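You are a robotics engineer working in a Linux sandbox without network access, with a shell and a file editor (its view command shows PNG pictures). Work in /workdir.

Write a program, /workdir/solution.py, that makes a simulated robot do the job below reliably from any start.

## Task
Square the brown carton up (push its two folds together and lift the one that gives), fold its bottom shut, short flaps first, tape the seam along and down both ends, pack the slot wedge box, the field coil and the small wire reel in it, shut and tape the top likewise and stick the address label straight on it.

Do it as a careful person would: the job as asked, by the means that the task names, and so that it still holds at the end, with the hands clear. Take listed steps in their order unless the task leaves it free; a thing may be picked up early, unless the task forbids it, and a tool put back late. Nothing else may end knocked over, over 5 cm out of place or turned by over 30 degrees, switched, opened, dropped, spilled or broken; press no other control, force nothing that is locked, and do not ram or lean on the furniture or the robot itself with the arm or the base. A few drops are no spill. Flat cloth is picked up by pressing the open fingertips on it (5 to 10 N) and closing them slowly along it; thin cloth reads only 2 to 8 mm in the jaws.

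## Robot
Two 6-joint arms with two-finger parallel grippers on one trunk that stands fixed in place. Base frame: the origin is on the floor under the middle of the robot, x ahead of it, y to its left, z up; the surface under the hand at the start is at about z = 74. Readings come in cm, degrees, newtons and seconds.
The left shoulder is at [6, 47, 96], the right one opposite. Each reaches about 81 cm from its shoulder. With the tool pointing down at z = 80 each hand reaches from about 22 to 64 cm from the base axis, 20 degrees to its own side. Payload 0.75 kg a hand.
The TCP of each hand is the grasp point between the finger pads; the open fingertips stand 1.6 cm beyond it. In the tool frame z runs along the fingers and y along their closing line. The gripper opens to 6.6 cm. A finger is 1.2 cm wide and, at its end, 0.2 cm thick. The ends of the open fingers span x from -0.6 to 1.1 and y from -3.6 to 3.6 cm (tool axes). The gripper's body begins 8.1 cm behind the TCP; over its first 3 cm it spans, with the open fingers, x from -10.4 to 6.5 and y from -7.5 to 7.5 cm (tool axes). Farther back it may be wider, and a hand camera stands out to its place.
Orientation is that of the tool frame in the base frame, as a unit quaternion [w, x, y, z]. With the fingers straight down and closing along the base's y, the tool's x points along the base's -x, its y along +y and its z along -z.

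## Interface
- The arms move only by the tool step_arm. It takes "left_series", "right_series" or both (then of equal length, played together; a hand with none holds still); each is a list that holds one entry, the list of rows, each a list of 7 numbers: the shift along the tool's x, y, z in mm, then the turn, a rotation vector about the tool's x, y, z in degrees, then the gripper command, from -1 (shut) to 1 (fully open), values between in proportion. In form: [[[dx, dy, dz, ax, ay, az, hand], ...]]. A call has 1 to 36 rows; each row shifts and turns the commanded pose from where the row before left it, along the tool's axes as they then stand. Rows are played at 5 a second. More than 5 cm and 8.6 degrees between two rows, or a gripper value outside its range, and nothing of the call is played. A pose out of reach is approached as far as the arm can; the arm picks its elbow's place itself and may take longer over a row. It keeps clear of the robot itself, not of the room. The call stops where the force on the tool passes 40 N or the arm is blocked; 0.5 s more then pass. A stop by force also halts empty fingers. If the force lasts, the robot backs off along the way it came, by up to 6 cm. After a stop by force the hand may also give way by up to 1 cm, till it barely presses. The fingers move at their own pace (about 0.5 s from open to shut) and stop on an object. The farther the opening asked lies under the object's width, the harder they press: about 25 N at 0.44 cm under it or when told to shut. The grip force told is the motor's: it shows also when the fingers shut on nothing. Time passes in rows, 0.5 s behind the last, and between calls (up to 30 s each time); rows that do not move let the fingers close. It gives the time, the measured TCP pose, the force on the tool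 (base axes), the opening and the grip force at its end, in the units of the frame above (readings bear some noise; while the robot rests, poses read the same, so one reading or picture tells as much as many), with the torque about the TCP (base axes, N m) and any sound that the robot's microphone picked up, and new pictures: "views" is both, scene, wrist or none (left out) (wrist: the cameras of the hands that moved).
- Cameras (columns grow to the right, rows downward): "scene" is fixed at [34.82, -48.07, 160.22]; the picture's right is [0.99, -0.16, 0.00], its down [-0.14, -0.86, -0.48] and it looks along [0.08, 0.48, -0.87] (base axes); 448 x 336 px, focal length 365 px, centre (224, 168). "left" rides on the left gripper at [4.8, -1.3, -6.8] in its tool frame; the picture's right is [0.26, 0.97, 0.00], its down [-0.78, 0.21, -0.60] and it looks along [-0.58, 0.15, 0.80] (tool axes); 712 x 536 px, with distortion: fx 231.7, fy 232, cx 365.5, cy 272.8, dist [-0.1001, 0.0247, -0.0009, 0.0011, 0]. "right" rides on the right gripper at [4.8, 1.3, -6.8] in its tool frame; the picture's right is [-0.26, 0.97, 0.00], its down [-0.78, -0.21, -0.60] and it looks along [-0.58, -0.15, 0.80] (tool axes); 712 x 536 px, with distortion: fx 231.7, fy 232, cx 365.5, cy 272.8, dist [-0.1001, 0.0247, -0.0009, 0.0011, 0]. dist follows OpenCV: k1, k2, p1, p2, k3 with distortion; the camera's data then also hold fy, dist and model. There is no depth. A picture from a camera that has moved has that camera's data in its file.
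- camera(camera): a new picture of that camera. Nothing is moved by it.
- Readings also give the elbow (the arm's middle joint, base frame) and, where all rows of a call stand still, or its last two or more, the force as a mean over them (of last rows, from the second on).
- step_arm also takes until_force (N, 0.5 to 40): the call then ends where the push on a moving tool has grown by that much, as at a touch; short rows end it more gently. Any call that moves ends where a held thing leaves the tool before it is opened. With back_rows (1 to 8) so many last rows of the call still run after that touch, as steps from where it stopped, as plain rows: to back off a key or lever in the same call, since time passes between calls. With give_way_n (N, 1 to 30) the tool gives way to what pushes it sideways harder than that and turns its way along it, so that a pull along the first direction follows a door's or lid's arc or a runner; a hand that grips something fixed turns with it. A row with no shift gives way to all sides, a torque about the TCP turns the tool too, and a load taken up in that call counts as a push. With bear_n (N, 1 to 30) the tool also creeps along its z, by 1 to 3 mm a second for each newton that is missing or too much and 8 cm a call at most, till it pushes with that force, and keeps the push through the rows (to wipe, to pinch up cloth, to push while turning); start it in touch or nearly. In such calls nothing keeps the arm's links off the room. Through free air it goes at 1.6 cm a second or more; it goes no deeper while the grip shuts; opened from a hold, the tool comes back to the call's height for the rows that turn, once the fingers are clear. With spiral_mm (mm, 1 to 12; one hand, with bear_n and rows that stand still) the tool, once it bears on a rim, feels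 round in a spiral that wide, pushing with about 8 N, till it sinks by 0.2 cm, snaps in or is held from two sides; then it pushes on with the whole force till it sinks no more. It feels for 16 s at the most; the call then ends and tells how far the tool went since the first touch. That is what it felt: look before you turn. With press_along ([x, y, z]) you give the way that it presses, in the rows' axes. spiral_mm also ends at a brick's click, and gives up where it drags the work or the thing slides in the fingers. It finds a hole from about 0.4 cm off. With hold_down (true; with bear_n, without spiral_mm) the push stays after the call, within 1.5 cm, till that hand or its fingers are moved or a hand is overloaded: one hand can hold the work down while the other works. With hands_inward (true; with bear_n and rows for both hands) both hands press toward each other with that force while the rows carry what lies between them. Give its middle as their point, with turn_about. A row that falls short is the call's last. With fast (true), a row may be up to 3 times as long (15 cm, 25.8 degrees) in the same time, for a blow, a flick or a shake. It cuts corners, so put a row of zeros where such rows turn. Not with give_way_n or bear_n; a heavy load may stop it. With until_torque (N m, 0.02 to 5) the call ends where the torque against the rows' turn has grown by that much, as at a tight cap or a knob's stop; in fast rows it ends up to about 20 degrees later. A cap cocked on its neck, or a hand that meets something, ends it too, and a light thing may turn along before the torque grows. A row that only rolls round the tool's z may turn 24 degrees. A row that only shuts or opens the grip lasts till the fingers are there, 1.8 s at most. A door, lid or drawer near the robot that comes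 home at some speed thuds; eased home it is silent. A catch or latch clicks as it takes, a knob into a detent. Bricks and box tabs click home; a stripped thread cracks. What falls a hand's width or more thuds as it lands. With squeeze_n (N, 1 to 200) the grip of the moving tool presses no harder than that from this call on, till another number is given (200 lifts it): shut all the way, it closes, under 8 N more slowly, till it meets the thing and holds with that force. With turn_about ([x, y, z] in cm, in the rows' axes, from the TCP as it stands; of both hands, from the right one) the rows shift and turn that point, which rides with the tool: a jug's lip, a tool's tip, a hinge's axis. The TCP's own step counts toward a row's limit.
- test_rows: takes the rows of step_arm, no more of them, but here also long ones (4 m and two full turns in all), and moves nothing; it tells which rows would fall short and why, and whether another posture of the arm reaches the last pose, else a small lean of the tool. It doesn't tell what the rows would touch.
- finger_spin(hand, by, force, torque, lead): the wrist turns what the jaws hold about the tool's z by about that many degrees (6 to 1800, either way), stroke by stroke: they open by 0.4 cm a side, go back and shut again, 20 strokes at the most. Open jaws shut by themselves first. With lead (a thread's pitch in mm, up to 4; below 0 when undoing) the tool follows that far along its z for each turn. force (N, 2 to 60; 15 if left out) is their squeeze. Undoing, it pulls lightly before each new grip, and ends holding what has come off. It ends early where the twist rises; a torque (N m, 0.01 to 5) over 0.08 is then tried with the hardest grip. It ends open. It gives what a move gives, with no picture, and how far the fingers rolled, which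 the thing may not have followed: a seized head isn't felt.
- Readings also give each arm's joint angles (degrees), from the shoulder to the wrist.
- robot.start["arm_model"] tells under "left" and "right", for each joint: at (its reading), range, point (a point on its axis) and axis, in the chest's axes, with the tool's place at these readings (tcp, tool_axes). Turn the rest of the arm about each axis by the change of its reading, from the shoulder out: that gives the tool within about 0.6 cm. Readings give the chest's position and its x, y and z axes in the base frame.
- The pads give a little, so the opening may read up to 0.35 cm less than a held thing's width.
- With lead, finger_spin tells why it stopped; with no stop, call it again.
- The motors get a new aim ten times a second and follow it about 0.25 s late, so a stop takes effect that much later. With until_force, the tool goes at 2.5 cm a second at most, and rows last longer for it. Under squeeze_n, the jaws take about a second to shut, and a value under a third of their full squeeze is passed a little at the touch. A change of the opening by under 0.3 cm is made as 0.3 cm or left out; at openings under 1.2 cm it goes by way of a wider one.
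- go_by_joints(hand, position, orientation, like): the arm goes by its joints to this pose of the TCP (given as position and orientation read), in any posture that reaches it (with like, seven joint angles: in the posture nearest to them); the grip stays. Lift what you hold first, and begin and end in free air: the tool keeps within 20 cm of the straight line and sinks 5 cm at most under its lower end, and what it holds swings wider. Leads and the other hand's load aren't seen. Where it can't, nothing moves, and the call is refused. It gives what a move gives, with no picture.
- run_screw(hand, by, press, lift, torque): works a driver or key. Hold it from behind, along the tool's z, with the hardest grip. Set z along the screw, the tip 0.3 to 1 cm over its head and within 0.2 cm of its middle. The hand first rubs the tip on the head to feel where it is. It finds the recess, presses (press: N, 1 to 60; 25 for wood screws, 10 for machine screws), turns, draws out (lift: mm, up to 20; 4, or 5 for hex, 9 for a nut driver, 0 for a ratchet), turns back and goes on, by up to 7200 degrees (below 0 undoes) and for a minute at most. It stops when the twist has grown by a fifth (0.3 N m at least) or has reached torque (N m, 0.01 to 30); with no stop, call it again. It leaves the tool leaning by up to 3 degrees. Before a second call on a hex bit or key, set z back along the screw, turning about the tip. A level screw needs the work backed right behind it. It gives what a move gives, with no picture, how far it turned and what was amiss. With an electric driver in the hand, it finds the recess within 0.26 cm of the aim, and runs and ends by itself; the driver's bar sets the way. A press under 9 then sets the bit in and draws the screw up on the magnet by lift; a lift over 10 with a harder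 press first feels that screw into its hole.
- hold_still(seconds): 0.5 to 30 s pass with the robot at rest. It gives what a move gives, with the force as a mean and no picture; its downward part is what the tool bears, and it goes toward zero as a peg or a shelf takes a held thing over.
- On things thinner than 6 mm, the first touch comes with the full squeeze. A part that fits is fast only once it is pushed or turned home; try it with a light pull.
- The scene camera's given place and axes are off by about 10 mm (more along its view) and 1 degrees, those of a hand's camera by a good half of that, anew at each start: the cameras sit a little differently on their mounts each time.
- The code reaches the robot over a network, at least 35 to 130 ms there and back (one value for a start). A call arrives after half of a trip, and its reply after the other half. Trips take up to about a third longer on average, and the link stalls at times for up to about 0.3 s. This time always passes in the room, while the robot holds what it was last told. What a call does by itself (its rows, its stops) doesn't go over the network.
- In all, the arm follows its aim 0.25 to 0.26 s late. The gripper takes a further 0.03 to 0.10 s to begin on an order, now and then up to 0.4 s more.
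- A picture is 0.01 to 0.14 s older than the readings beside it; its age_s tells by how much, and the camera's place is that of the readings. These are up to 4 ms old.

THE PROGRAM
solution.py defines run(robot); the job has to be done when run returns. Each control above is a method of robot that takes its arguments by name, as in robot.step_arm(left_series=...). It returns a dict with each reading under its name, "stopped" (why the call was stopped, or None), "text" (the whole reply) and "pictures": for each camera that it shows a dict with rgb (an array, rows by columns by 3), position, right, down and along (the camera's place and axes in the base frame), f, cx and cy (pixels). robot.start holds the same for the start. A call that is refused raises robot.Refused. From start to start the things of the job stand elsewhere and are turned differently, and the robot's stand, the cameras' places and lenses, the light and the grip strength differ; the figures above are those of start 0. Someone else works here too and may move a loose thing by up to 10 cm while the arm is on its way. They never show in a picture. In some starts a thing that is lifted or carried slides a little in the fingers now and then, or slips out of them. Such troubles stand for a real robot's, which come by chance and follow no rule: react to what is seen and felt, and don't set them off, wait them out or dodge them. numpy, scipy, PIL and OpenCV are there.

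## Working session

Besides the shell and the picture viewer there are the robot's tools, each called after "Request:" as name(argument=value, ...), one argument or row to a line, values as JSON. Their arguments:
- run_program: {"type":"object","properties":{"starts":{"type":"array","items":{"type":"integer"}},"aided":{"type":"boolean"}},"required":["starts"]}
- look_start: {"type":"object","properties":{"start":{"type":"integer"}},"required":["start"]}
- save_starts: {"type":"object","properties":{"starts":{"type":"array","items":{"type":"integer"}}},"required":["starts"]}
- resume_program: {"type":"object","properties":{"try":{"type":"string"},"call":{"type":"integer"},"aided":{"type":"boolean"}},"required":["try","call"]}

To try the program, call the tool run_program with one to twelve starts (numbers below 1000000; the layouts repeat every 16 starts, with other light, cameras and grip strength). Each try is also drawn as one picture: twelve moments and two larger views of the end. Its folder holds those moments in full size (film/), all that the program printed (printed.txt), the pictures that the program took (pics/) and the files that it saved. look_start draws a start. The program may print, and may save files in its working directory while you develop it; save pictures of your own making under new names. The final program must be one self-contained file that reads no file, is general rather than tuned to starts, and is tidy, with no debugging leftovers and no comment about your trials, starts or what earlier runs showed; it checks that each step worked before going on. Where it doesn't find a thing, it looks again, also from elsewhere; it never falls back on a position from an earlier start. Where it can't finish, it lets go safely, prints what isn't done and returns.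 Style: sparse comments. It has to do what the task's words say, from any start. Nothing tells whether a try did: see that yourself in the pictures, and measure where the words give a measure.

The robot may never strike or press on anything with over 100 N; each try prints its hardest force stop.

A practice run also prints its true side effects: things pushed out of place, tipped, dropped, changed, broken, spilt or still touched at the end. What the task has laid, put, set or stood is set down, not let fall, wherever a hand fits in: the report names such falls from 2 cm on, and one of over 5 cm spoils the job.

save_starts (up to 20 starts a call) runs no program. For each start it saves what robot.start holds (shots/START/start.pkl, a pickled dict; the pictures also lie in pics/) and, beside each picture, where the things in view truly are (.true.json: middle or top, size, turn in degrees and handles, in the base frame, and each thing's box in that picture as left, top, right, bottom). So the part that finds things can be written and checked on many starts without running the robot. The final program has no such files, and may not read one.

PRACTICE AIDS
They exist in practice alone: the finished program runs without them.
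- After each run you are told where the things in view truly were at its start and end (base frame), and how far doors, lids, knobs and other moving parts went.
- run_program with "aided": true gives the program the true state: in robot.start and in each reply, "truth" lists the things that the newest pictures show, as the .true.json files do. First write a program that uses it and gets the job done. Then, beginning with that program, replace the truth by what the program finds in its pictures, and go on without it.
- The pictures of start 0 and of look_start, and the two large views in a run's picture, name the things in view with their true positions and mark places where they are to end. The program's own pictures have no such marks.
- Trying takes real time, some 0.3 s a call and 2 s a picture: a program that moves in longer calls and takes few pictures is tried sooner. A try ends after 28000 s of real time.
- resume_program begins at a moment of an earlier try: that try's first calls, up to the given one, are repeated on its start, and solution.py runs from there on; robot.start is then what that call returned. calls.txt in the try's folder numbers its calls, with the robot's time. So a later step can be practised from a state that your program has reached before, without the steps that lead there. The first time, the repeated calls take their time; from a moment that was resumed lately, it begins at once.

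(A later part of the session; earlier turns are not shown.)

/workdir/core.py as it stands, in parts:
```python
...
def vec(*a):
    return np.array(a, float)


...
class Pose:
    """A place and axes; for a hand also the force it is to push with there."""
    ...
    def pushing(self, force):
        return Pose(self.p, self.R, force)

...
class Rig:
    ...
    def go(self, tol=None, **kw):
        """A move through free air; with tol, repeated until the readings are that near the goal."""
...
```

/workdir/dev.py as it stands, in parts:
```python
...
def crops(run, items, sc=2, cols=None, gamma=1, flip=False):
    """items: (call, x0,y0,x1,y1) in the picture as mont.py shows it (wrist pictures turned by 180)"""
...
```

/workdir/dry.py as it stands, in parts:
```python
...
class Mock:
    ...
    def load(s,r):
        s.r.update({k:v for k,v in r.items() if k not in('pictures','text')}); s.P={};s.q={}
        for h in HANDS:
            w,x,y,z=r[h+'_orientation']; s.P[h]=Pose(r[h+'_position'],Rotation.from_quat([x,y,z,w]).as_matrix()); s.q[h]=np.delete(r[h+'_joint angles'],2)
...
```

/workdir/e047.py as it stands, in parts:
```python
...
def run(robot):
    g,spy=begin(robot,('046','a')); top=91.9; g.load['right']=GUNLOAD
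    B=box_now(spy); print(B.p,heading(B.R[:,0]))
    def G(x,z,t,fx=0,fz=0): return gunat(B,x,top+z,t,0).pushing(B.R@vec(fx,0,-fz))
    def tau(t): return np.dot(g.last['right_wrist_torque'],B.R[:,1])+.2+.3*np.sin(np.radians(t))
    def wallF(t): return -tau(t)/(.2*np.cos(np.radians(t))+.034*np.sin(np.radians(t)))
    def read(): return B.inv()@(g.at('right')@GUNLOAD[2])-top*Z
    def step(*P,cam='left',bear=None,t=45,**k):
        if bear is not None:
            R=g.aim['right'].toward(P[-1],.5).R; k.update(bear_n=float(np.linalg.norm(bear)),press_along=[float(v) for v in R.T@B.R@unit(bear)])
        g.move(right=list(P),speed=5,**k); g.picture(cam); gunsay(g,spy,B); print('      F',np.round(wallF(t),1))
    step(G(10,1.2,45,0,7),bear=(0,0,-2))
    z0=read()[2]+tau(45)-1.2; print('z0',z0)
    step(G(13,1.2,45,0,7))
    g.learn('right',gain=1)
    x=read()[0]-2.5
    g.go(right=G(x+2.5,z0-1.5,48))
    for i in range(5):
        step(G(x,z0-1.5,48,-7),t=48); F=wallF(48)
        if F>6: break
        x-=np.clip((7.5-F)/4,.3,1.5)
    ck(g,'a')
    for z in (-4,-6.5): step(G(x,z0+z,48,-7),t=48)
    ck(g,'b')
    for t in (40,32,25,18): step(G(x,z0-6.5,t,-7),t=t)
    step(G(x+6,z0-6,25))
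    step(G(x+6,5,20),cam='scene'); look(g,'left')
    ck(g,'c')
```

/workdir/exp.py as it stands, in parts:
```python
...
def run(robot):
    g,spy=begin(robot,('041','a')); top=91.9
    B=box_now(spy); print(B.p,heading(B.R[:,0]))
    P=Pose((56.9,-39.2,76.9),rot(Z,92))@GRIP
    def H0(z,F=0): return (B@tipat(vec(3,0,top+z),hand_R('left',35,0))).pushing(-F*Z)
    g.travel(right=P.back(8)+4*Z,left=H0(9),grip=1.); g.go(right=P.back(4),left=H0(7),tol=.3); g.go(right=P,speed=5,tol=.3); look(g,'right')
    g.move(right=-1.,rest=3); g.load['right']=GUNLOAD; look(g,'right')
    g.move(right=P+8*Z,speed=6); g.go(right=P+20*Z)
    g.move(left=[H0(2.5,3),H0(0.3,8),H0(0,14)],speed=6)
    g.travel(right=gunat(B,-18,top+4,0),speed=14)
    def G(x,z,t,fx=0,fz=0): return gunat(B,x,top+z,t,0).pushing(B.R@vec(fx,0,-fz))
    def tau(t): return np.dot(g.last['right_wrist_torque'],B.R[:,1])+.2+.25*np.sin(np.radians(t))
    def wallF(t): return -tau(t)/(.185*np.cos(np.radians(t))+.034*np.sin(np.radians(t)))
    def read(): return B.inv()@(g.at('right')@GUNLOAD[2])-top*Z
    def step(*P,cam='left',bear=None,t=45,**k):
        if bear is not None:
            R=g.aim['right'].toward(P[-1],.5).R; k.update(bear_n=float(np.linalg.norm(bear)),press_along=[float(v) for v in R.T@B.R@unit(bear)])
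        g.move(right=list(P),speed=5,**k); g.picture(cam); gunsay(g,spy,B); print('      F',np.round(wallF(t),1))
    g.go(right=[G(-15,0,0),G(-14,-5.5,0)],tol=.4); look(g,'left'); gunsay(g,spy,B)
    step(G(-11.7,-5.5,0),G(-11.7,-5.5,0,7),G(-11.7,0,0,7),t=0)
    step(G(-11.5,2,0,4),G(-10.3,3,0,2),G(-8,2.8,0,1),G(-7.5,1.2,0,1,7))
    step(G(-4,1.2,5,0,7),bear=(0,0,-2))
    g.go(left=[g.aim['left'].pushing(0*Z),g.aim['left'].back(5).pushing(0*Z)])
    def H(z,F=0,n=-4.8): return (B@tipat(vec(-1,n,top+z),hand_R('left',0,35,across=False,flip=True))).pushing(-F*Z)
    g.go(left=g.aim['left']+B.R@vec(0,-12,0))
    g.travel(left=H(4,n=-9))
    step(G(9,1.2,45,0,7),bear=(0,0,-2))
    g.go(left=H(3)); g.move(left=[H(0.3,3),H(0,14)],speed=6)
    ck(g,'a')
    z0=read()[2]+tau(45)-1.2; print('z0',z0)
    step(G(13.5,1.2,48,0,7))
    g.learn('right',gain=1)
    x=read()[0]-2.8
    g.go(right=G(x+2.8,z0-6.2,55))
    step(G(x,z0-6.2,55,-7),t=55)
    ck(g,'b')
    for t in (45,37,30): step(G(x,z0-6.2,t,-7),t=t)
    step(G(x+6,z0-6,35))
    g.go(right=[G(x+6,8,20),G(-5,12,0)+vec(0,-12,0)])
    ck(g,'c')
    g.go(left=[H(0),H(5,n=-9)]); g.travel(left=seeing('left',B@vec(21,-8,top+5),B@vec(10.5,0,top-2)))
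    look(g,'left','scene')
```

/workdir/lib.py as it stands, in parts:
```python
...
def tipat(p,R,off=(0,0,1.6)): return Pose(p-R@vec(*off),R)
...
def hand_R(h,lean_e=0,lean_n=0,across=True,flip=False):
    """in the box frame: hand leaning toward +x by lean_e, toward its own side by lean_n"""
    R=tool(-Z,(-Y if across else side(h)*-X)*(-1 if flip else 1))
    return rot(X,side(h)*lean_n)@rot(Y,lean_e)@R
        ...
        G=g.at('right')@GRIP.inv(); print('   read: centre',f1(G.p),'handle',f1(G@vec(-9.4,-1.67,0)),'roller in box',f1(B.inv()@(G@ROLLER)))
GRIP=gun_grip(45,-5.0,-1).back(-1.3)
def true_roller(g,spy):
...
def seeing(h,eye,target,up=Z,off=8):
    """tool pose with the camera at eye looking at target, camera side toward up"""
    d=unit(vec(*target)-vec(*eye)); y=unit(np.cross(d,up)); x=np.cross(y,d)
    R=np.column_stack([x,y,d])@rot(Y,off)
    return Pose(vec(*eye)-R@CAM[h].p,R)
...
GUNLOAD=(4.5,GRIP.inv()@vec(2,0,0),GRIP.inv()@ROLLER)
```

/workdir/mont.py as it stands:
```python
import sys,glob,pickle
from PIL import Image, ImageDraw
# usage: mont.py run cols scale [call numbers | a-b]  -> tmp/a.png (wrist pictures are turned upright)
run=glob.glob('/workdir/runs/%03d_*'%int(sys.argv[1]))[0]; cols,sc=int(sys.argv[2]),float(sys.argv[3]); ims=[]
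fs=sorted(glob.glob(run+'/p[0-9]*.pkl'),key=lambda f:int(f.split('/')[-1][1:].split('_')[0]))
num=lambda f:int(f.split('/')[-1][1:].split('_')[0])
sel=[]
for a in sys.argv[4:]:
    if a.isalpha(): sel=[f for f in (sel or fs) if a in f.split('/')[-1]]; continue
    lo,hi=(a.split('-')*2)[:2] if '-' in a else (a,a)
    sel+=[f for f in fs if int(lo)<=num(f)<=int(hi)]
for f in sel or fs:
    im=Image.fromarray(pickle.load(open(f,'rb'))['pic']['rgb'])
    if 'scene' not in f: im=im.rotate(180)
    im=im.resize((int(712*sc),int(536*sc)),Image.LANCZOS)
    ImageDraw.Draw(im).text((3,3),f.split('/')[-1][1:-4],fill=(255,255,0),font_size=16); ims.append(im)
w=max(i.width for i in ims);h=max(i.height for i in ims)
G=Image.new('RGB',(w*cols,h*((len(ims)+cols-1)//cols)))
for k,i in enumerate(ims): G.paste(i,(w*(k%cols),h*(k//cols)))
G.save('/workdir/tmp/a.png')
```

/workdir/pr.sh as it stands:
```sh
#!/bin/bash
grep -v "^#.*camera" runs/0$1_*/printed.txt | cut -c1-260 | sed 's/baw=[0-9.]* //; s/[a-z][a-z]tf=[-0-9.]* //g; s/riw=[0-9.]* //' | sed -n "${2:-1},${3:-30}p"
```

Request:
resume_program(
  try="041_start8",
  call=128,
  aided=true,
)

```text
start 8: the program ran to its end; ended at 206 s after 47 calls; force stops 0; side effects: none; picture: runs/048_start8/film.png
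truly, at the start (base frame, cm): brown carton middle [46.4, 6.7, 74.2], turned -86.0 degrees; slot wedge box middle [42.7, 32.4, 76.1], turned -86.0 degrees; brown carton inside top [42.0, 6.4, 81.8], turned -86.0 degrees; field coil middle [51.3, 37.8, 76.2], turned -86.0 degrees; small wire reel middle [52.0, 28.0, 76.5], turned -86.0 degrees; address label middle [35.3, -33.2, 81.5], turned -82.0 degrees; packing board middle [47.5, 32.7, 74.3], turned -86.0 degrees; brown carton back bottom flap middle [38.6, -8.8, 75.1], turned to 0.0 degrees (shut 90.0, open 0.0); brown carton back wall middle [47.5, -8.2, 75.1], turned to 178.0 degrees (shut 90.0, open 0.0); brown carton front bottom flap middle [37.6, 6.1, 74.2], turned to 0.0 degrees (shut 90.0, open 0.0); brown carton left bottom flap middle [37.8, 9.2, 74.8], turned to 0.0 degrees (shut 90.0, open 0.0); brown carton left wall middle [46.2, 9.8, 74.8], turned to 2.0 degrees (shut 90.0, open 0.0); label feeder middle [38.6, -32.7, 77.7], turned -82.0 degrees; brown carton back top flap middle [56.4, -7.6, 75.1], turned to 0.0 degrees (shut 90.0, open 0.0); brown carton left top flap middle [54.7, 10.4, 74.8], turned to 0.0 degrees (shut 90.0, open 0.0); brown carton front top flap middle [55.3, 7.4, 74.2], turned to 0.0 degrees (shut 90.0, open 0.0)
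truly, at the end (base frame, cm): brown carton middle [30.4, -10.9, 86.6], turned -22.0 degrees; slot wedge box middle [44.6, 35.0, 76.1], turned -96.0 degrees; brown carton inside top [33.2, -3.7, 91.1], turned -22.0 degrees; field coil middle [54.0, 38.8, 76.2], turned -96.0 degrees; small wire reel middle [53.0, 29.1, 76.5], turned -97.0 degrees; address label middle [35.3, -33.2, 81.5], turned -82.0 degrees; brown carton left wall middle [23.6, 0.1, 86.6], turned to 87.4 degrees (shut 90.0, open 0.0); brown carton left bottom flap middle [27.1, -1.4, 91.2], turned to 92.3 degrees (shut 90.0, open 0.0); brown carton left top flap middle [23.6, 0.1, 78.2], turned to 0.4 degrees (shut 90.0, open 0.0); brown carton back wall middle [36.7, 3.2, 86.6], turned to 92.6 degrees (shut 90.0, open 0.0); brown carton back bottom flap middle [35.6, 0.3, 94.0], turned to 53.3 degrees (shut 90.0, open 0.0); brown carton back top flap middle [36.7, 3.2, 77.8], turned to 0.0 degrees (shut 90.0, open 0.0); brown carton front bottom flap middle [31.5, -8.0, 94.0], turned to 52.8 degrees (shut 90.0, open 0.0); brown carton right bottom flap middle [40.0, -6.3, 91.2], turned to 92.0 degrees (shut 90.0, open 0.0); brown carton front top flap middle [30.4, -10.8, 77.8], turned to 1.0 degrees (shut 90.0, open 0.0); brown carton right wall middle [43.5, -7.8, 86.6], turned to 87.4 degrees (shut 90.0, open 0.0)
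truly, parts that move: brown carton back bottom flap turns from 90 (shut) to 0 (open) degrees: 0 at the start, -1.4 to 90.4 on the way, 53.3 at the end; brown carton back wall turns from 90 (shut) to 0 (open) degrees: 178 at the start, 91.4 to 178 on the way, 92.6 at the end; brown carton front bottom flap turns from 90 (shut) to 0 (open) degrees: 0 at the start, -1.4 to 90.4 on the way, 52.8 at the end; brown carton left bottom flap turns from 90 (shut) to 0 (open) degrees: 0 at the start, 0 to 102.1 on the way, 92.3 at the end; brown carton left wall turns from 90 (shut) to 0 (open) degrees: 2 at the start, 2 to 88.5 on the way, 87.4 at the end; brown carton back top flap turns from 90 (shut) to 0 (open) degrees: 0 at the start, -0.4 to 6.2 on the way, 0 at the end; brown carton left top flap turns from 90 (shut) to 0 (open) degrees: 0 at the start, 0 to 0.5 on the way, 0.4 at the end; brown carton front top flap turns from 90 (shut) to 0 (open) degrees: 0 at the start, -4 to 2.7 on the way, 1 at the end
2 106.2] F[0 0 1] w2.1 heard: thud stopped in row 7 (right hand): the held thing left the tool; the commanded pose is now the measured one
      roller read [-8.2 -0.7 88.1] true [-12.3 -0.9 75.2] [ 37.  14.  83.  23.  42. -30.] [-0.9  1.7  1. ]
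      F -0.6
#147 mv t=163.7 | R[46.9 -9.4 108.3] F[16 9 1] w2.1
      roller read [-8.0 1.1 90.1] true [-12.4 1.0 77.4] [ 39.  13.  78.  14.  49. -21.] [-0.7  2.3  0.9]
      F -1.5
#149 mv t=166.0 | R[43.7 -7.3 107.9] F[1 3 3] w0.0 stopped in row 6 (right hand): the held thing left the tool; the commanded pose is now the measured one
      roller read [-5.9 1.2 89.5] true [-20.6 -1.3 72.3] [ 46.  11.  83.   2.  44. -11.] [-1.3  1.3 -0.1]
      F -2.2
#151 mv t=167.8 | L[31.8 -0.1 100.7] F[5 -14 -2] w6.6
#152 mv t=169.4 | L[39.0 9.9 101.3] F[7 -10 0] w6.6
#153 mv t=174.6 | L[43.4 4.2 97.5] F[-16 12 -3] w6.6
#154 mv t=180.7 | R[21.5 8.8 100.6] F[1 -16 -1] w0.0
      roller read [9.6 0.6 85.1] true False [ 90.  33.  70. -60.  68.  36.] [1.9 1.8 2.3]
      F -0.8
#156 mv t=181.7 | L[40.9 0.6 96.5] F[-14 14 -2] w6.5
#157 mv t=183.5 | L[40.9 0.2 94.2] F[10 -8 29] w6.5
== checkpoint a call 157
z0 -7.825262687118117
#158 mv t=185.3 | R[17.2 11.8 100.2] F[3 -19 -2] w0.0
      roller read [14.1 0.5 85.2] true False [ 96.  41.  57. -60.  75.  34.] [1.7 1.8 2.3]
      F -0.8
#160 mv t=186.7 | R[15.3 12.9 91.0] F[3 -19 2] w0.0
#161 mv t=187.8 | R[21.1 10.4 90.2] F[-1 21 -7] w0.0
      roller read [7.5 -0.1 77.6] true False [ 93.  50.  65. -72.  74.  44.] [-0.9  0.1 -3.1]
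      F -3.4
== checkpoint b call 162
#163 mv t=189.4 | R[23.0 9.1 92.2] F[-0 19 -6] w0.0
      roller read [7.5 -0.3 77.5] true False [ 90.  42.  73. -68.  66.  48.] [-1.4 -2.5 -2.2]
      F -4.3
#165 mv t=190.6 | R[24.8 7.6 93.8] F[1 18 -4] w0.0
      roller read [7.4 -0.3 77.6] true False [ 86.  34.  80. -64.  58.  50.] [-1.5 -2.2 -2. ]
      F -3.7
#167 mv t=191.8 | R[26.6 6.4 94.6] F[1 16 -4] w0.0
      roller read [7.3 -0.5 77.5] true False [ 83.  30.  84. -61.  52.  51.] [-1.8 -1.5 -1.6]
      F -3.1
#169 mv t=194.0 | R[17.1 12.0 94.9] F[1 -18 -0] w0.0
      roller read [17.5 -0.2 78.0] true False [ 94.  40.  68. -58.  63.  48.] [ 1.7 -0.4  2.8]
      F -2.0
#171 mv t=199.9 | R[44.3 -19.6 122.0] F[-11 -5 -10] w0.0
== checkpoint c call 171
#172 mv t=201.6 | L[43.8 4.1 98.1] F[-6 4 -5] w6.6
#173 mv t=205.8 | L[24.4 10.3 90.1] F[5 -5 -9] w6.6
   #175 babf=53.3 baw=92.6 frbf=52.8 frtf=1 lebf=92.3 lew=87.4 ribf=92 | carton [30.4 -10.9 86.6] yaw -22 tilt 90
```

```bash
cd /workdir; ./pr.sh 48 8 28; python3 - <<EOF
from dev import *
import glob
ns=sorted(int(f.split('/')[-1][1:4]) for f in glob.glob('runs/048*/p*.pkl'))
print(ns)
crops(48,[(ns[1],0,0,712,536),(ns[-2],0,0,712,536)],sc=1,cols=2,gamma=.7,flip=True)
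EOF
```

```text
#135 mv t=143.7 | R[59.0 -44.1 76.6] F[-14 -10 32] w6.3
   #136 babf=45.7 frbf=46 lebf=92.5 lew=88.5 ribf=92.3 | carton [32.4 -9.6 86.6] yaw -35 tilt 90 pe gun [57.0 -39.2 76.9] yaw 92 tilt 0
#137 mv t=145.1 | R[59.5 -43.8 76.6] F[1 -8 23] w5.6
   #138 babf=45.7 frbf=46 lebf=92.5 lew=88.5 ribf=92.3 | carton [32.4 -9.6 86.6] yaw -35 tilt 90 pe gun [57.7 -38.6 76.9] yaw 95 tilt 0
#139 mv t=147.1 | R[58.3 -40.3 81.0] F[8 -1 -12] w5.6
#140 mv t=148.8 | R[59.2 -40.0 93.0] F[5 -1 -10] w5.6
#141 mv t=150.9 | L[34.1 -1.0 93.5] F[0 -2 22] w6.5
#142 mv t=156.3 | R[55.0 -14.1 113.7] F[3 1 -9] w5.6
#143 mv t=157.9 | R[51.9 -12.7 104.4] F[12 6 -1] w5.6
   #144 babf=85 frbf=90.4 lebf=92.5 ribf=92.2 | carton [32.3 -9.8 86.6] yaw -35 tilt 90 pe gun [51.2 -13.6 99.2] yaw -43 tilt 89
      roller read [-14.2 -0.0 86.2] true [-13.9 0.2 84.6] [ 31.  17.  82.  25.  42. -36.] [-0.7  2.   1.3]
#145 mv t=160.3 | R[47.7 -9.2 106.2] F[0 0 1] w2.1 heard: thud stopped in row 7 (right hand): the held thing left the tool; the commanded pose is now the measured one
      roller read [-8.2 -0.7 88.1] true [-12.3 -0.9 75.2] [ 37.  14.  83.  23.  42. -30.] [-0.9  1.7  1. ]
      F -0.6
#147 mv t=163.7 | R[46.9 -9.4 108.3] F[16 9 1] w2.1
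      roller read [-8.0 1.1 90.1] true [-12.4 1.0 77.4] [ 39.  13.  78.  14.  49. -21.] [-0.7  2.3  0.9]
      F -1.5
#149 mv t=166.0 | R[43.7 -7.3 107.9] F[1 3 3] w0.0 stopped in row 6 (right hand): the held thing left the tool; the commanded pose is now the measured one
      roller read [-5.9 1.2 89.5] true [-20.6 -1.3 72.3] [ 46.  11.  83.   2.  44. -11.] [-1.3  1.3 -0.1]
      F -2.2
#151 mv t=167.8 | L[31.8 -0.1 100.7] F[5 -14 -2] w6.6
[136, 138, 144, 146, 148, 150, 155, 159, 162, 164, 166, 168, 170, 174, 175]
```

View /workdir/tmp/a.png

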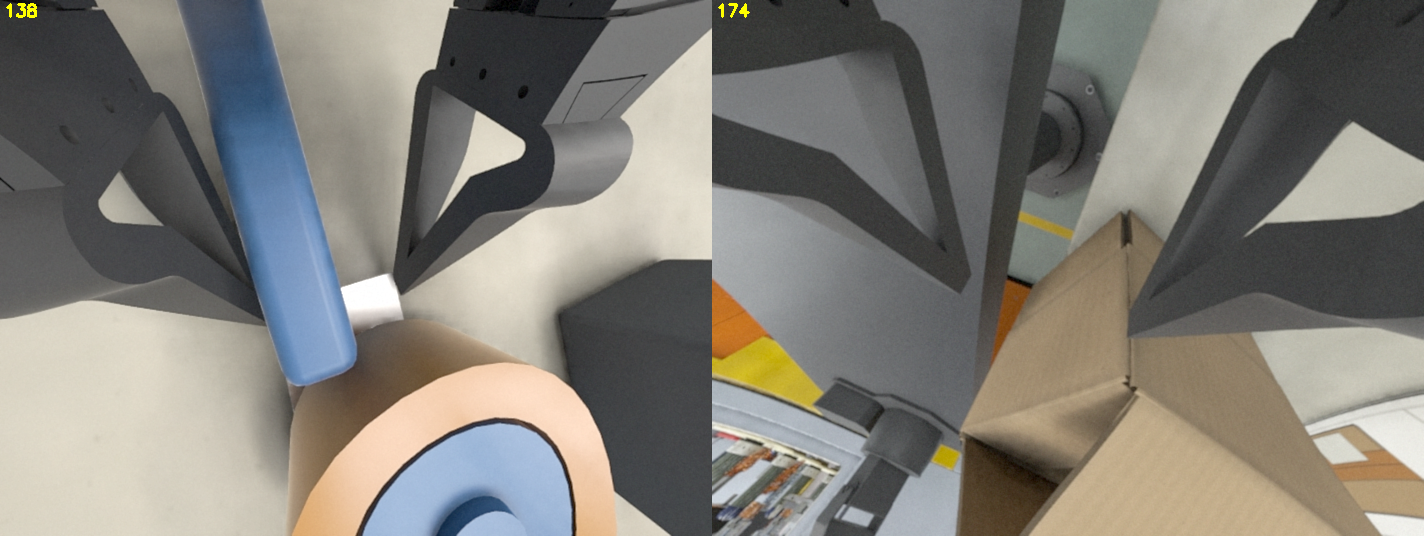

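```bash
cd /workdir; cp exp.py e048.py
sed -i 's/GRIP=gun_grip(45,-5.0,-1).back(-1.3)/GRIP=gun_grip(45,-6,-1)/' lib.py
python3 - <<EOF
s=open('exp.py').read()
a=s.index("    P=Pose((56.9"); b=s.index("    def G(x")
s=s[:a]+s[b:]
a=s.index("    g.go(right=[G(-15"); b=s.index("    z0=read")
s=s[:a]+"    def H(z,F=0,n=-4.8): return (B@tipat(vec(-1,n,top+z),hand_R('left',0,35,across=False,flip=True))).pushing(-F*Z)\n    step(G(10,1.2,45,0,7),bear=(0,0,-2))\n"+s[b:]
s=s.replace("('041','a')); top=91.9","('046','a')); top=91.9; g.load['right']=GUNLOAD").replace(".185*",".2*")
s=s.replace("seeing('left',B@vec(21,-8,top+5),B@vec(10.5,0,top-2))","seeing('left',B@vec(21,-7,top+9),B@vec(10.5,0,top-1))")
open('exp.py','w').write(s)
EOF
python3 dry.py 8
```

```text
dry ok: calls 179 rows 81resume at call 159
```

Request:
resume_program(
  try="046_start8",
  call=159,
  aided=true,
)

```text
start 8: the program ran to its end; ended at 209 s after 20 calls; force stops 0; side effects: pk gun is still touched; picture: runs/049_start8/film.png
truly, at the start (base frame, cm): brown carton middle [46.4, 6.7, 74.2], turned -86.0 degrees; slot wedge box middle [42.7, 32.4, 76.1], turned -86.0 degrees; brown carton inside top [42.0, 6.4, 81.8], turned -86.0 degrees; field coil middle [51.3, 37.8, 76.2], turned -86.0 degrees; small wire reel middle [52.0, 28.0, 76.5], turned -86.0 degrees; address label middle [35.3, -33.2, 81.5], turned -82.0 degrees; packing board middle [47.5, 32.7, 74.3], turned -86.0 degrees; brown carton back bottom flap middle [38.6, -8.8, 75.1], turned to 0.0 degrees (shut 90.0, open 0.0); brown carton back wall middle [47.5, -8.2, 75.1], turned to 178.0 degrees (shut 90.0, open 0.0); brown carton front bottom flap middle [37.6, 6.1, 74.2], turned to 0.0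 degrees (shut 90.0, open 0.0); brown carton left bottom flap middle [37.8, 9.2, 74.8], turned to 0.0 degrees (shut 90.0, open 0.0); brown carton left wall middle [46.2, 9.8, 74.8], turned to 2.0 degrees (shut 90.0, open 0.0); label feeder middle [38.6, -32.7, 77.7], turned -82.0 degrees; brown carton back top flap middle [56.4, -7.6, 75.1], turned to 0.0 degrees (shut 90.0, open 0.0); brown carton left top flap middle [54.7, 10.4, 74.8], turned to 0.0 degrees (shut 90.0, open 0.0); brown carton front top flap middle [55.3, 7.4, 74.2], turned to 0.0 degrees (shut 90.0, open 0.0)
truly, at the end (base frame, cm): brown carton middle [32.5, -9.5, 86.6], turned -35.0 degrees; slot wedge box middle [44.6, 35.0, 76.1], turned -96.0 degrees; brown carton inside top [36.9, -3.2, 91.1], turned -35.0 degrees; field coil middle [54.0, 38.8, 76.2], turned -96.0 degrees; small wire reel middle [53.0, 29.1, 76.5], turned -97.0 degrees; address label middle [35.3, -33.2, 81.5], turned -82.0 degrees; blue tape gun middle [44.1, -21.6, 119.3], turned -132.0 degrees; brown carton left wall middle [28.3, 2.8, 86.6], turned to 88.5 degrees (shut 90.0, open 0.0); brown carton left bottom flap middle [31.4, 0.5, 91.1], turned to 92.7 degrees (shut 90.0, open 0.0); brown carton left top flap middle [28.4, 2.8, 78.2], turned to 0.4 degrees (shut 90.0, open 0.0); brown carton back bottom flap middle [39.5, -0.3, 91.7], turned to 90.3 degrees (shut 90.0, open 0.0); brown carton front bottom flap middle [34.7, -6.4, 91.7], turned to 90.4 degrees (shut 90.0, open 0.0); brown carton back wall middle [41.6, 2.9, 86.6], turned to 91.5 degrees (shut 90.0, open 0.0); brown carton right bottom flap middle [42.8, -7.2, 91.2], turned to 92.2 degrees (shut 90.0, open 0.0); brown carton front top flap middle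 [32.6, -9.5, 77.8], turned to 1.1 degrees (shut 90.0, open 0.0); packing board middle [49.4, 34.6, 74.3], turned -97.0 degrees
truly, parts that move: brown carton back bottom flap turns from 90 (shut) to 0 (open) degrees: 0 at the start, 0 to 90.3 on the way, 90.3 at the end; brown carton back wall turns from 90 (shut) to 0 (open) degrees: 178 at the start, 91.5 to 178 on the way, 91.5 at the end; brown carton front bottom flap turns from 90 (shut) to 0 (open) degrees: 0 at the start, 0 to 90.5 on the way, 90.4 at the end; brown carton left bottom flap turns from 90 (shut) to 0 (open) degrees: 0 at the start, 0 to 93.4 on the way, 92.7 at the end; brown carton left wall turns from 90 (shut) to 0 (open) degrees: 2 at the start, 2 to 88.5 on the way, 88.5 at the end; brown carton back top flap turns from 90 (shut) to 0 (open) degrees: 0 at the start, -0.9 to 0.4 on the way, 0.4 at the end; brown carton left top flap turns from 90 (shut) to 0 (open) degrees: 0 at the start, 0 to 0.4 on the way, 0.4 at the end; brown carton front top flap turns from 90 (shut) to 0 (open) degrees: 0 at the start, 0 to 3.2 on the way, 1.1 at the end
[36.9 -3.5  0. ] 144.74364128703718
#160 mv t=187.0 | R[19.6 8.3 106.1] F[1 -11 4] w2.3 heard: rip
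      roller read [8.1 0.3 90.2] true [8.5 -0.9 93.2] [ 93.  29.  68. -62.  73.  29.] [-5.8 -6.3  0.7]
      F -7.4
z0 -1.685503859361462
#162 mv t=188.8 | R[15.4 10.8 104.0] F[3 -21 -7] w2.2 heard: rip
      roller read [13.6 0.9 87.6] true [15.6 0.6 88.9] [ 98.  37.  57. -61.  79.  33.] [3.6 5.5 2. ]
      F 1.7
#164 mv t=190.0 | R[13.8 12.6 98.2] F[4 -22 -5] w2.2
#165 mv t=191.2 | R[17.7 10.8 97.6] F[-6 26 -7] w2.2
      roller read [9.1 -0.1 83.5] true [11.9 -0.3 84.3] [ 97.  44.  62. -69.  78.  38.] [ 3.8  6.6 -3.6]
      F 2.5
== checkpoint b call 166
#167 mv t=192.6 | R[19.8 9.3 100.2] F[-5 24 -6] w2.2
      roller read [9.1 -0.3 83.8] true [12.0 -0.4 84.5] [ 93.  35.  69. -64.  72.  40.] [ 2.6  2.3 -2.5]
      F -0.2
#169 mv t=194.0 | R[21.1 8.2 102.2] F[-5 23 -3] w2.2
      roller read [9.8 -0.4 84.3] true [12.7 0.3 85.2] [ 90.  28.  74. -59.  65.  41.] [ 2.6  2.2 -2.7]
      F -0.1
#171 mv t=195.2 | R[22.4 7.1 103.8] F[-6 22 1] w2.2
      roller read [10.6 -0.6 84.7] true [13.3 0.4 85.6] [ 87.  23.  77. -54.  60.  41.] [ 3.4  3.2 -1.9]
      F 0.7
#173 mv t=197.4 | R[15.8 11.4 102.8] F[2 -19 -6] w2.2 heard: snap
      roller read [17.1 -0.1 84.3] true [19.9 1.0 85.1] [ 96.  34.  61. -54.  71.  39.] [3.7 4.1 2.2]
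      F 1.0
#175 mv t=202.9 | R[43.7 -19.8 125.2] F[-11 -6 -17] w2.2
== checkpoint c call 175
#176 mv t=204.7 | L[43.9 4.3 98.5] F[1 -2 -6] w6.6
#177 mv t=208.6 | L[23.7 10.4 93.7] F[6 -6 -5] w6.6
   #179 babf=90.3 baw=91.5 frbf=90.4 frtf=1.1 lebf=92.7 lew=88.5 ribf=92.2 | carton [32.5 -9.5 86.6] yaw -35 tilt 90 pe gun [44.1 -21.6 119.3] yaw -132 tilt 87
```

```bash
cd /workdir; ./pr.sh 49 1 6; python3 - <<EOF
from dev import *
import glob
ns=sorted(int(f.split('/')[-1][1:4]) for f in glob.glob('runs/049*/p*.pkl'))
crops(49,[(ns[-2],200,150,712,536),(ns[-1],120,100,320,260)],sc=1.5,cols=2,gamma=.7,flip=True)
EOF
```

```text
[36.9 -3.5  0. ] 144.74364128703718
#160 mv t=187.0 | R[19.6 8.3 106.1] F[1 -11 4] w2.3 heard: rip
      roller read [8.1 0.3 90.2] true [8.5 -0.9 93.2] [ 93.  29.  68. -62.  73.  29.] [-5.8 -6.3  0.7]
      F -7.4
z0 -1.685503859361462
#162 mv t=188.8 | R[15.4 10.8 104.0] F[3 -21 -7] w2.2 heard: rip
```

View /workdir/tmp/a.png

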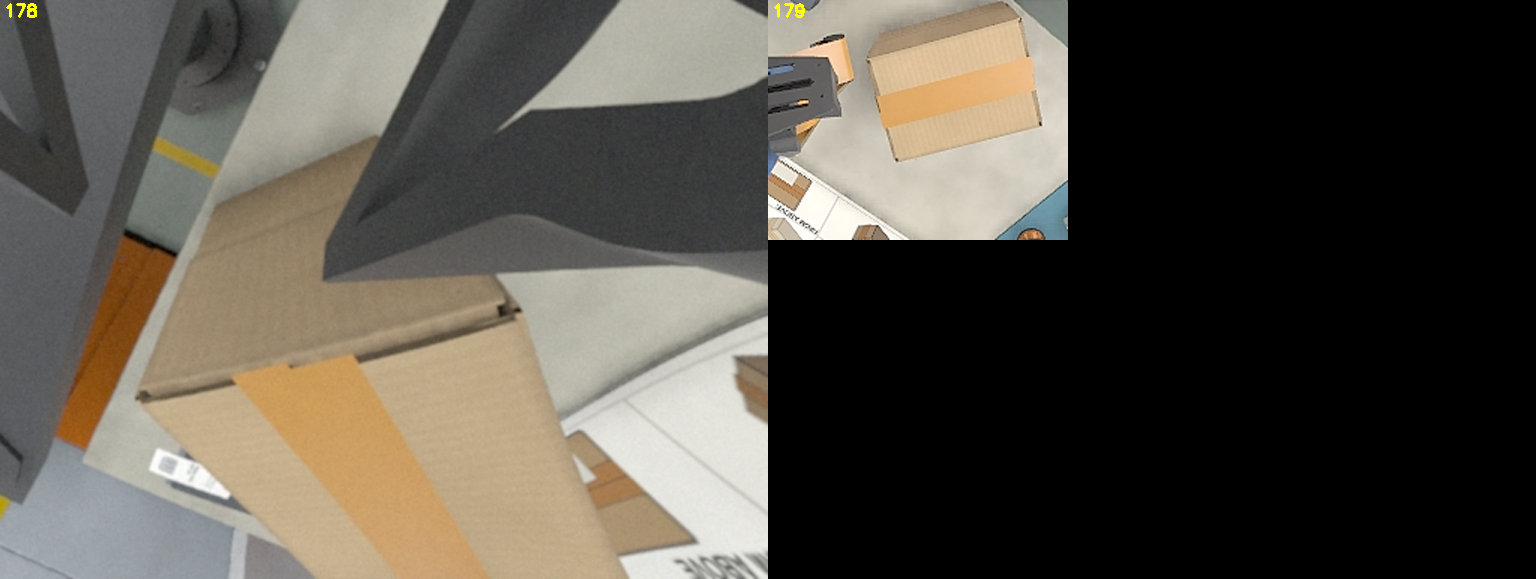

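```bash
cd /workdir
python3 - <<EOF
s=open('exp.py').read()
s=s.replace("""    g.go(right=G(x+2.8,z0-6.2,55))
    step(G(x,z0-6.2,55,-7),t=55)
""","""    g.go(right=G(x+2.8,z0-.3,56))
    step(G(x,z0-.3,56,-8),t=56)
    for z in (-1.8,-3.2,-4.6): step(G(x,z0+z,56,-8),t=56)
""").replace("for t in (45,37,30): step(G(x,z0-6.2,t,-7),t=t)","for t in (46,38,31,24): step(G(x,z0-4.6,t,-8),t=t)").replace("step(G(x+6,z0-6,35))","step(G(x+3,z0-4,35))").replace("G(x+6,8,20)","G(x+3,8,20)")
open('exp.py','w').write(s)
EOF
python3 dry.py 8
```

```text
dry ok: calls 187 rows 85resume at call 159
```

Request:
resume_program(
  try="046_start8",
  call=159,
  aided=true,
)

```text
start 8: the program ran to its end; ended at 212 s after 28 calls; force stops 0; side effects: pk gun is still touched; picture: runs/050_start8/film.png
truly, at the start (base frame, cm): brown carton middle [46.4, 6.7, 74.2], turned -86.0 degrees; slot wedge box middle [42.7, 32.4, 76.1], turned -86.0 degrees; brown carton inside top [42.0, 6.4, 81.8], turned -86.0 degrees; field coil middle [51.3, 37.8, 76.2], turned -86.0 degrees; small wire reel middle [52.0, 28.0, 76.5], turned -86.0 degrees; address label middle [35.3, -33.2, 81.5], turned -82.0 degrees; packing board middle [47.5, 32.7, 74.3], turned -86.0 degrees; brown carton back bottom flap middle [38.6, -8.8, 75.1], turned to 0.0 degrees (shut 90.0, open 0.0); brown carton back wall middle [47.5, -8.2, 75.1], turned to 178.0 degrees (shut 90.0, open 0.0); brown carton front bottom flap middle [37.6, 6.1, 74.2], turned to 0.0 degrees (shut 90.0, open 0.0); brown carton left bottom flap middle [37.8, 9.2, 74.8], turned to 0.0 degrees (shut 90.0, open 0.0); brown carton left wall middle [46.2, 9.8, 74.8], turned to 2.0 degrees (shut 90.0, open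 0.0); label feeder middle [38.6, -32.7, 77.7], turned -82.0 degrees; brown carton back top flap middle [56.4, -7.6, 75.1], turned to 0.0 degrees (shut 90.0, open 0.0); brown carton left top flap middle [54.7, 10.4, 74.8], turned to 0.0 degrees (shut 90.0, open 0.0); brown carton front top flap middle [55.3, 7.4, 74.2], turned to 0.0 degrees (shut 90.0, open 0.0)
truly, at the end (base frame, cm): brown carton middle [32.5, -9.5, 86.6], turned -35.0 degrees; slot wedge box middle [44.6, 35.0, 76.1], turned -96.0 degrees; brown carton inside top [36.9, -3.3, 91.1], turned -35.0 degrees; field coil middle [54.0, 38.8, 76.2], turned -96.0 degrees; small wire reel middle [53.0, 29.1, 76.5], turned -97.0 degrees; address label middle [35.3, -33.2, 81.5], turned -82.0 degrees; blue tape gun middle [44.5, -21.4, 119.6], turned 130.0 degrees; brown carton left wall middle [28.3, 2.8, 86.6], turned to 88.5 degrees (shut 90.0, open 0.0); brown carton left bottom flap middle [31.4, 0.5, 91.2], turned to 92.6 degrees (shut 90.0, open 0.0); brown carton left top flap middle [28.3, 2.8, 78.2], turned to 0.4 degrees (shut 90.0, open 0.0); brown carton back bottom flap middle [39.4, -0.3, 91.7], turned to 90.3 degrees (shut 90.0, open 0.0); brown carton front bottom flap middle [34.7, -6.4, 91.7], turned to 90.4 degrees (shut 90.0, open 0.0); brown carton back wall middle [41.6, 2.8, 86.6], turned to 91.5 degrees (shut 90.0, open 0.0); brown carton right bottom flap middle [42.7, -7.2, 91.2], turned to 92.2 degrees (shut 90.0, open 0.0); brown carton front top flap middle [32.5, -9.5, 77.8], turned to 0.8 degrees (shut 90.0, open 0.0); brown carton right wall middle [45.8, -9.5, 86.6], turned to 88.5 degrees (shut 90.0, open 0.0)
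truly, parts that move: brown carton back bottom flap turns from 90 (shut) to 0 (open) degrees: 0 at the start, 0 to 90.3 on the way, 90.3 at the end; brown carton back wall turns from 90 (shut) to 0 (open) degrees: 178 at the start, 91.5 to 178 on the way, 91.5 at the end; brown carton front bottom flap turns from 90 (shut) to 0 (open) degrees: 0 at the start, 0 to 90.5 on the way, 90.4 at the end; brown carton left bottom flap turns from 90 (shut) to 0 (open) degrees: 0 at the start, 0 to 93.4 on the way, 92.6 at the end; brown carton left wall turns from 90 (shut) to 0 (open) degrees: 2 at the start, 2 to 88.5 on the way, 88.5 at the end; brown carton back top flap turns from 90 (shut) to 0 (open) degrees: 0 at the start, -0.9 to 0.4 on the way, 0.4 at the end; brown carton left top flap turns from 90 (shut) to 0 (open) degrees: 0 at the start, 0 to 0.4 on the way, 0.4 at the end; brown carton front top flap turns from 90 (shut) to 0 (open) degrees: 0 at the start, 0 to 3.2 on the way, 0.8 at the end
[36.9 -3.5  0. ] 144.74364128703718
#160 mv t=187.0 | R[19.6 8.3 106.1] F[1 -11 4] w2.3 heard: rip
      roller read [8.1 0.3 90.2] true [8.5 -0.9 93.2] [ 93.  29.  68. -62.  73.  29.] [-5.8 -6.3  0.7]
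      F -7.4
z0 -1.685503859361462
#162 mv t=188.8 | R[15.4 10.8 104.0] F[3 -21 -7] w2.2 heard: rip
      roller read [13.6 0.9 87.6] true [15.6 0.6 88.9] [ 98.  37.  57. -61.  79.  33.] [3.6 5.5 2. ]
      F 1.7
#164 mv t=189.8 | R[13.4 12.9 103.8] F[4 -24 -7] w2.2
#165 mv t=191.2 | R[17.6 11.0 103.4] F[-7 29 -4] w2.2 heard: rip
      roller read [9.1 -0.2 89.6] true [11.9 0.3 90.4] [ 97.  42.  55. -68.  82.  28.] [ 4.2  8.1 -2.7]
      F 3.5
#167 mv t=192.2 | R[17.6 10.9 102.3] F[-6 9 -1] w2.2
      roller read [9.0 -0.2 88.4] true [11.8 0.0 89.2] [ 97.  42.  57. -68.  81.  30.] [ 3.7  8.  -2.9]
      F 3.3
#169 mv t=193.2 | R[17.7 10.7 101.4] F[-4 4 1] w2.2
      roller read [8.9 -0.2 87.5] true [12.0 -0.1 88.1] [ 97.  42.  59. -69.  80.  33.] [ 3.7  7.9 -3.5]
      F 3.2
#171 mv t=194.2 | R[17.8 10.7 99.9] F[-5 4 2] w2.2 heard: rip
      roller read [8.9 -0.3 86.0] true [11.9 -0.1 86.5] [ 97.  42.  60. -69.  79.  35.] [ 3.8  7.6 -3.4]
      F 3.1
== checkpoint b call 172
#173 mv t=195.7 | R[20.2 9.4 101.6] F[-5 26 -5] w2.2
      roller read [8.6 -0.4 85.4] true [12.1 -0.1 85.8] [ 93.  35.  66. -63.  73.  37.] [ 4.3  4.2 -0.9]
      F 1.3
#175 mv t=196.9 | R[21.7 8.1 103.3] F[-4 25 -4] w2.3 heard: snap
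      roller read [8.9 -0.3 85.6] true [12.4 -0.1 86.0] [ 90.  29.  71. -58.  68.  38.] [ 3.7  3.8 -1.5]
      F 1.0
#177 mv t=198.1 | R[23.3 7.0 104.9] F[-4 22 -0] w2.2
      roller read [9.2 -0.7 86.1] true [12.8 -0.0 86.6] [ 87.  24.  75. -53.  62.  37.] [ 3.8  3.5 -1.7]
      F 0.9
#179 mv t=199.3 | R[24.9 5.8 106.1] F[-4 21 2] w2.2
      roller read [9.8 -0.8 86.4] true [13.3 -0.2 87.1] [ 83.  19.  78. -47.  57.  37.] [ 4.2  5.2 -1.6]
      F 1.9
#181 mv t=201.3 | R[18.6 9.7 104.8] F[2 -18 -8] w2.2
      roller read [13.7 -0.1 86.5] true [17.3 0.5 86.9] [ 93.  30.  66. -54.  69.  36.] [3.7 4.3 2.2]
      F 1.1
#183 mv t=206.4 | R[43.9 -19.8 125.6] F[-12 -6 -18] w2.2
== checkpoint c call 183
#184 mv t=208.2 | L[43.8 4.2 98.4] F[1 -1 -6] w6.6
#185 mv t=212.4 | L[23.7 10.6 93.7] F[6 -7 -5] w6.6
   #187 babf=90.3 baw=91.5 frbf=90.4 lebf=92.6 lew=88.5 ribf=92.2 riw=88.5 | carton [32.5 -9.5 86.6] yaw -35 tilt 90 pe gun [44.5 -21.4 119.6] yaw 130 tilt 90
```

```bash
cd /workdir; ./pr.sh 50 6 14; python3 - <<EOF
from dev import *
import glob
ns=sorted(int(f.split('/')[-1][1:4]) for f in glob.glob('runs/050*/p*.pkl'))
crops(50,[(ns[-2],200,150,712,536)],sc=1.3,cols=1,gamma=.7,flip=True)
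EOF
```

```text
#162 mv t=188.8 | R[15.4 10.8 104.0] F[3 -21 -7] w2.2 heard: rip
      roller read [13.6 0.9 87.6] true [15.6 0.6 88.9] [ 98.  37.  57. -61.  79.  33.] [3.6 5.5 2. ]
      F 1.7
#164 mv t=189.8 | R[13.4 12.9 103.8] F[4 -24 -7] w2.2
#165 mv t=191.2 | R[17.6 11.0 103.4] F[-7 29 -4] w2.2 heard: rip
      roller read [9.1 -0.2 89.6] true [11.9 0.3 90.4] [ 97.  42.  55. -68.  82.  28.] [ 4.2  8.1 -2.7]
      F 3.5
#167 mv t=192.2 | R[17.6 10.9 102.3] F[-6 9 -1] w2.2
      roller read [9.0 -0.2 88.4] true [11.8 0.0 89.2] [ 97.  42.  57. -68.  81.  30.] [ 3.7  8.  -2.9]
```

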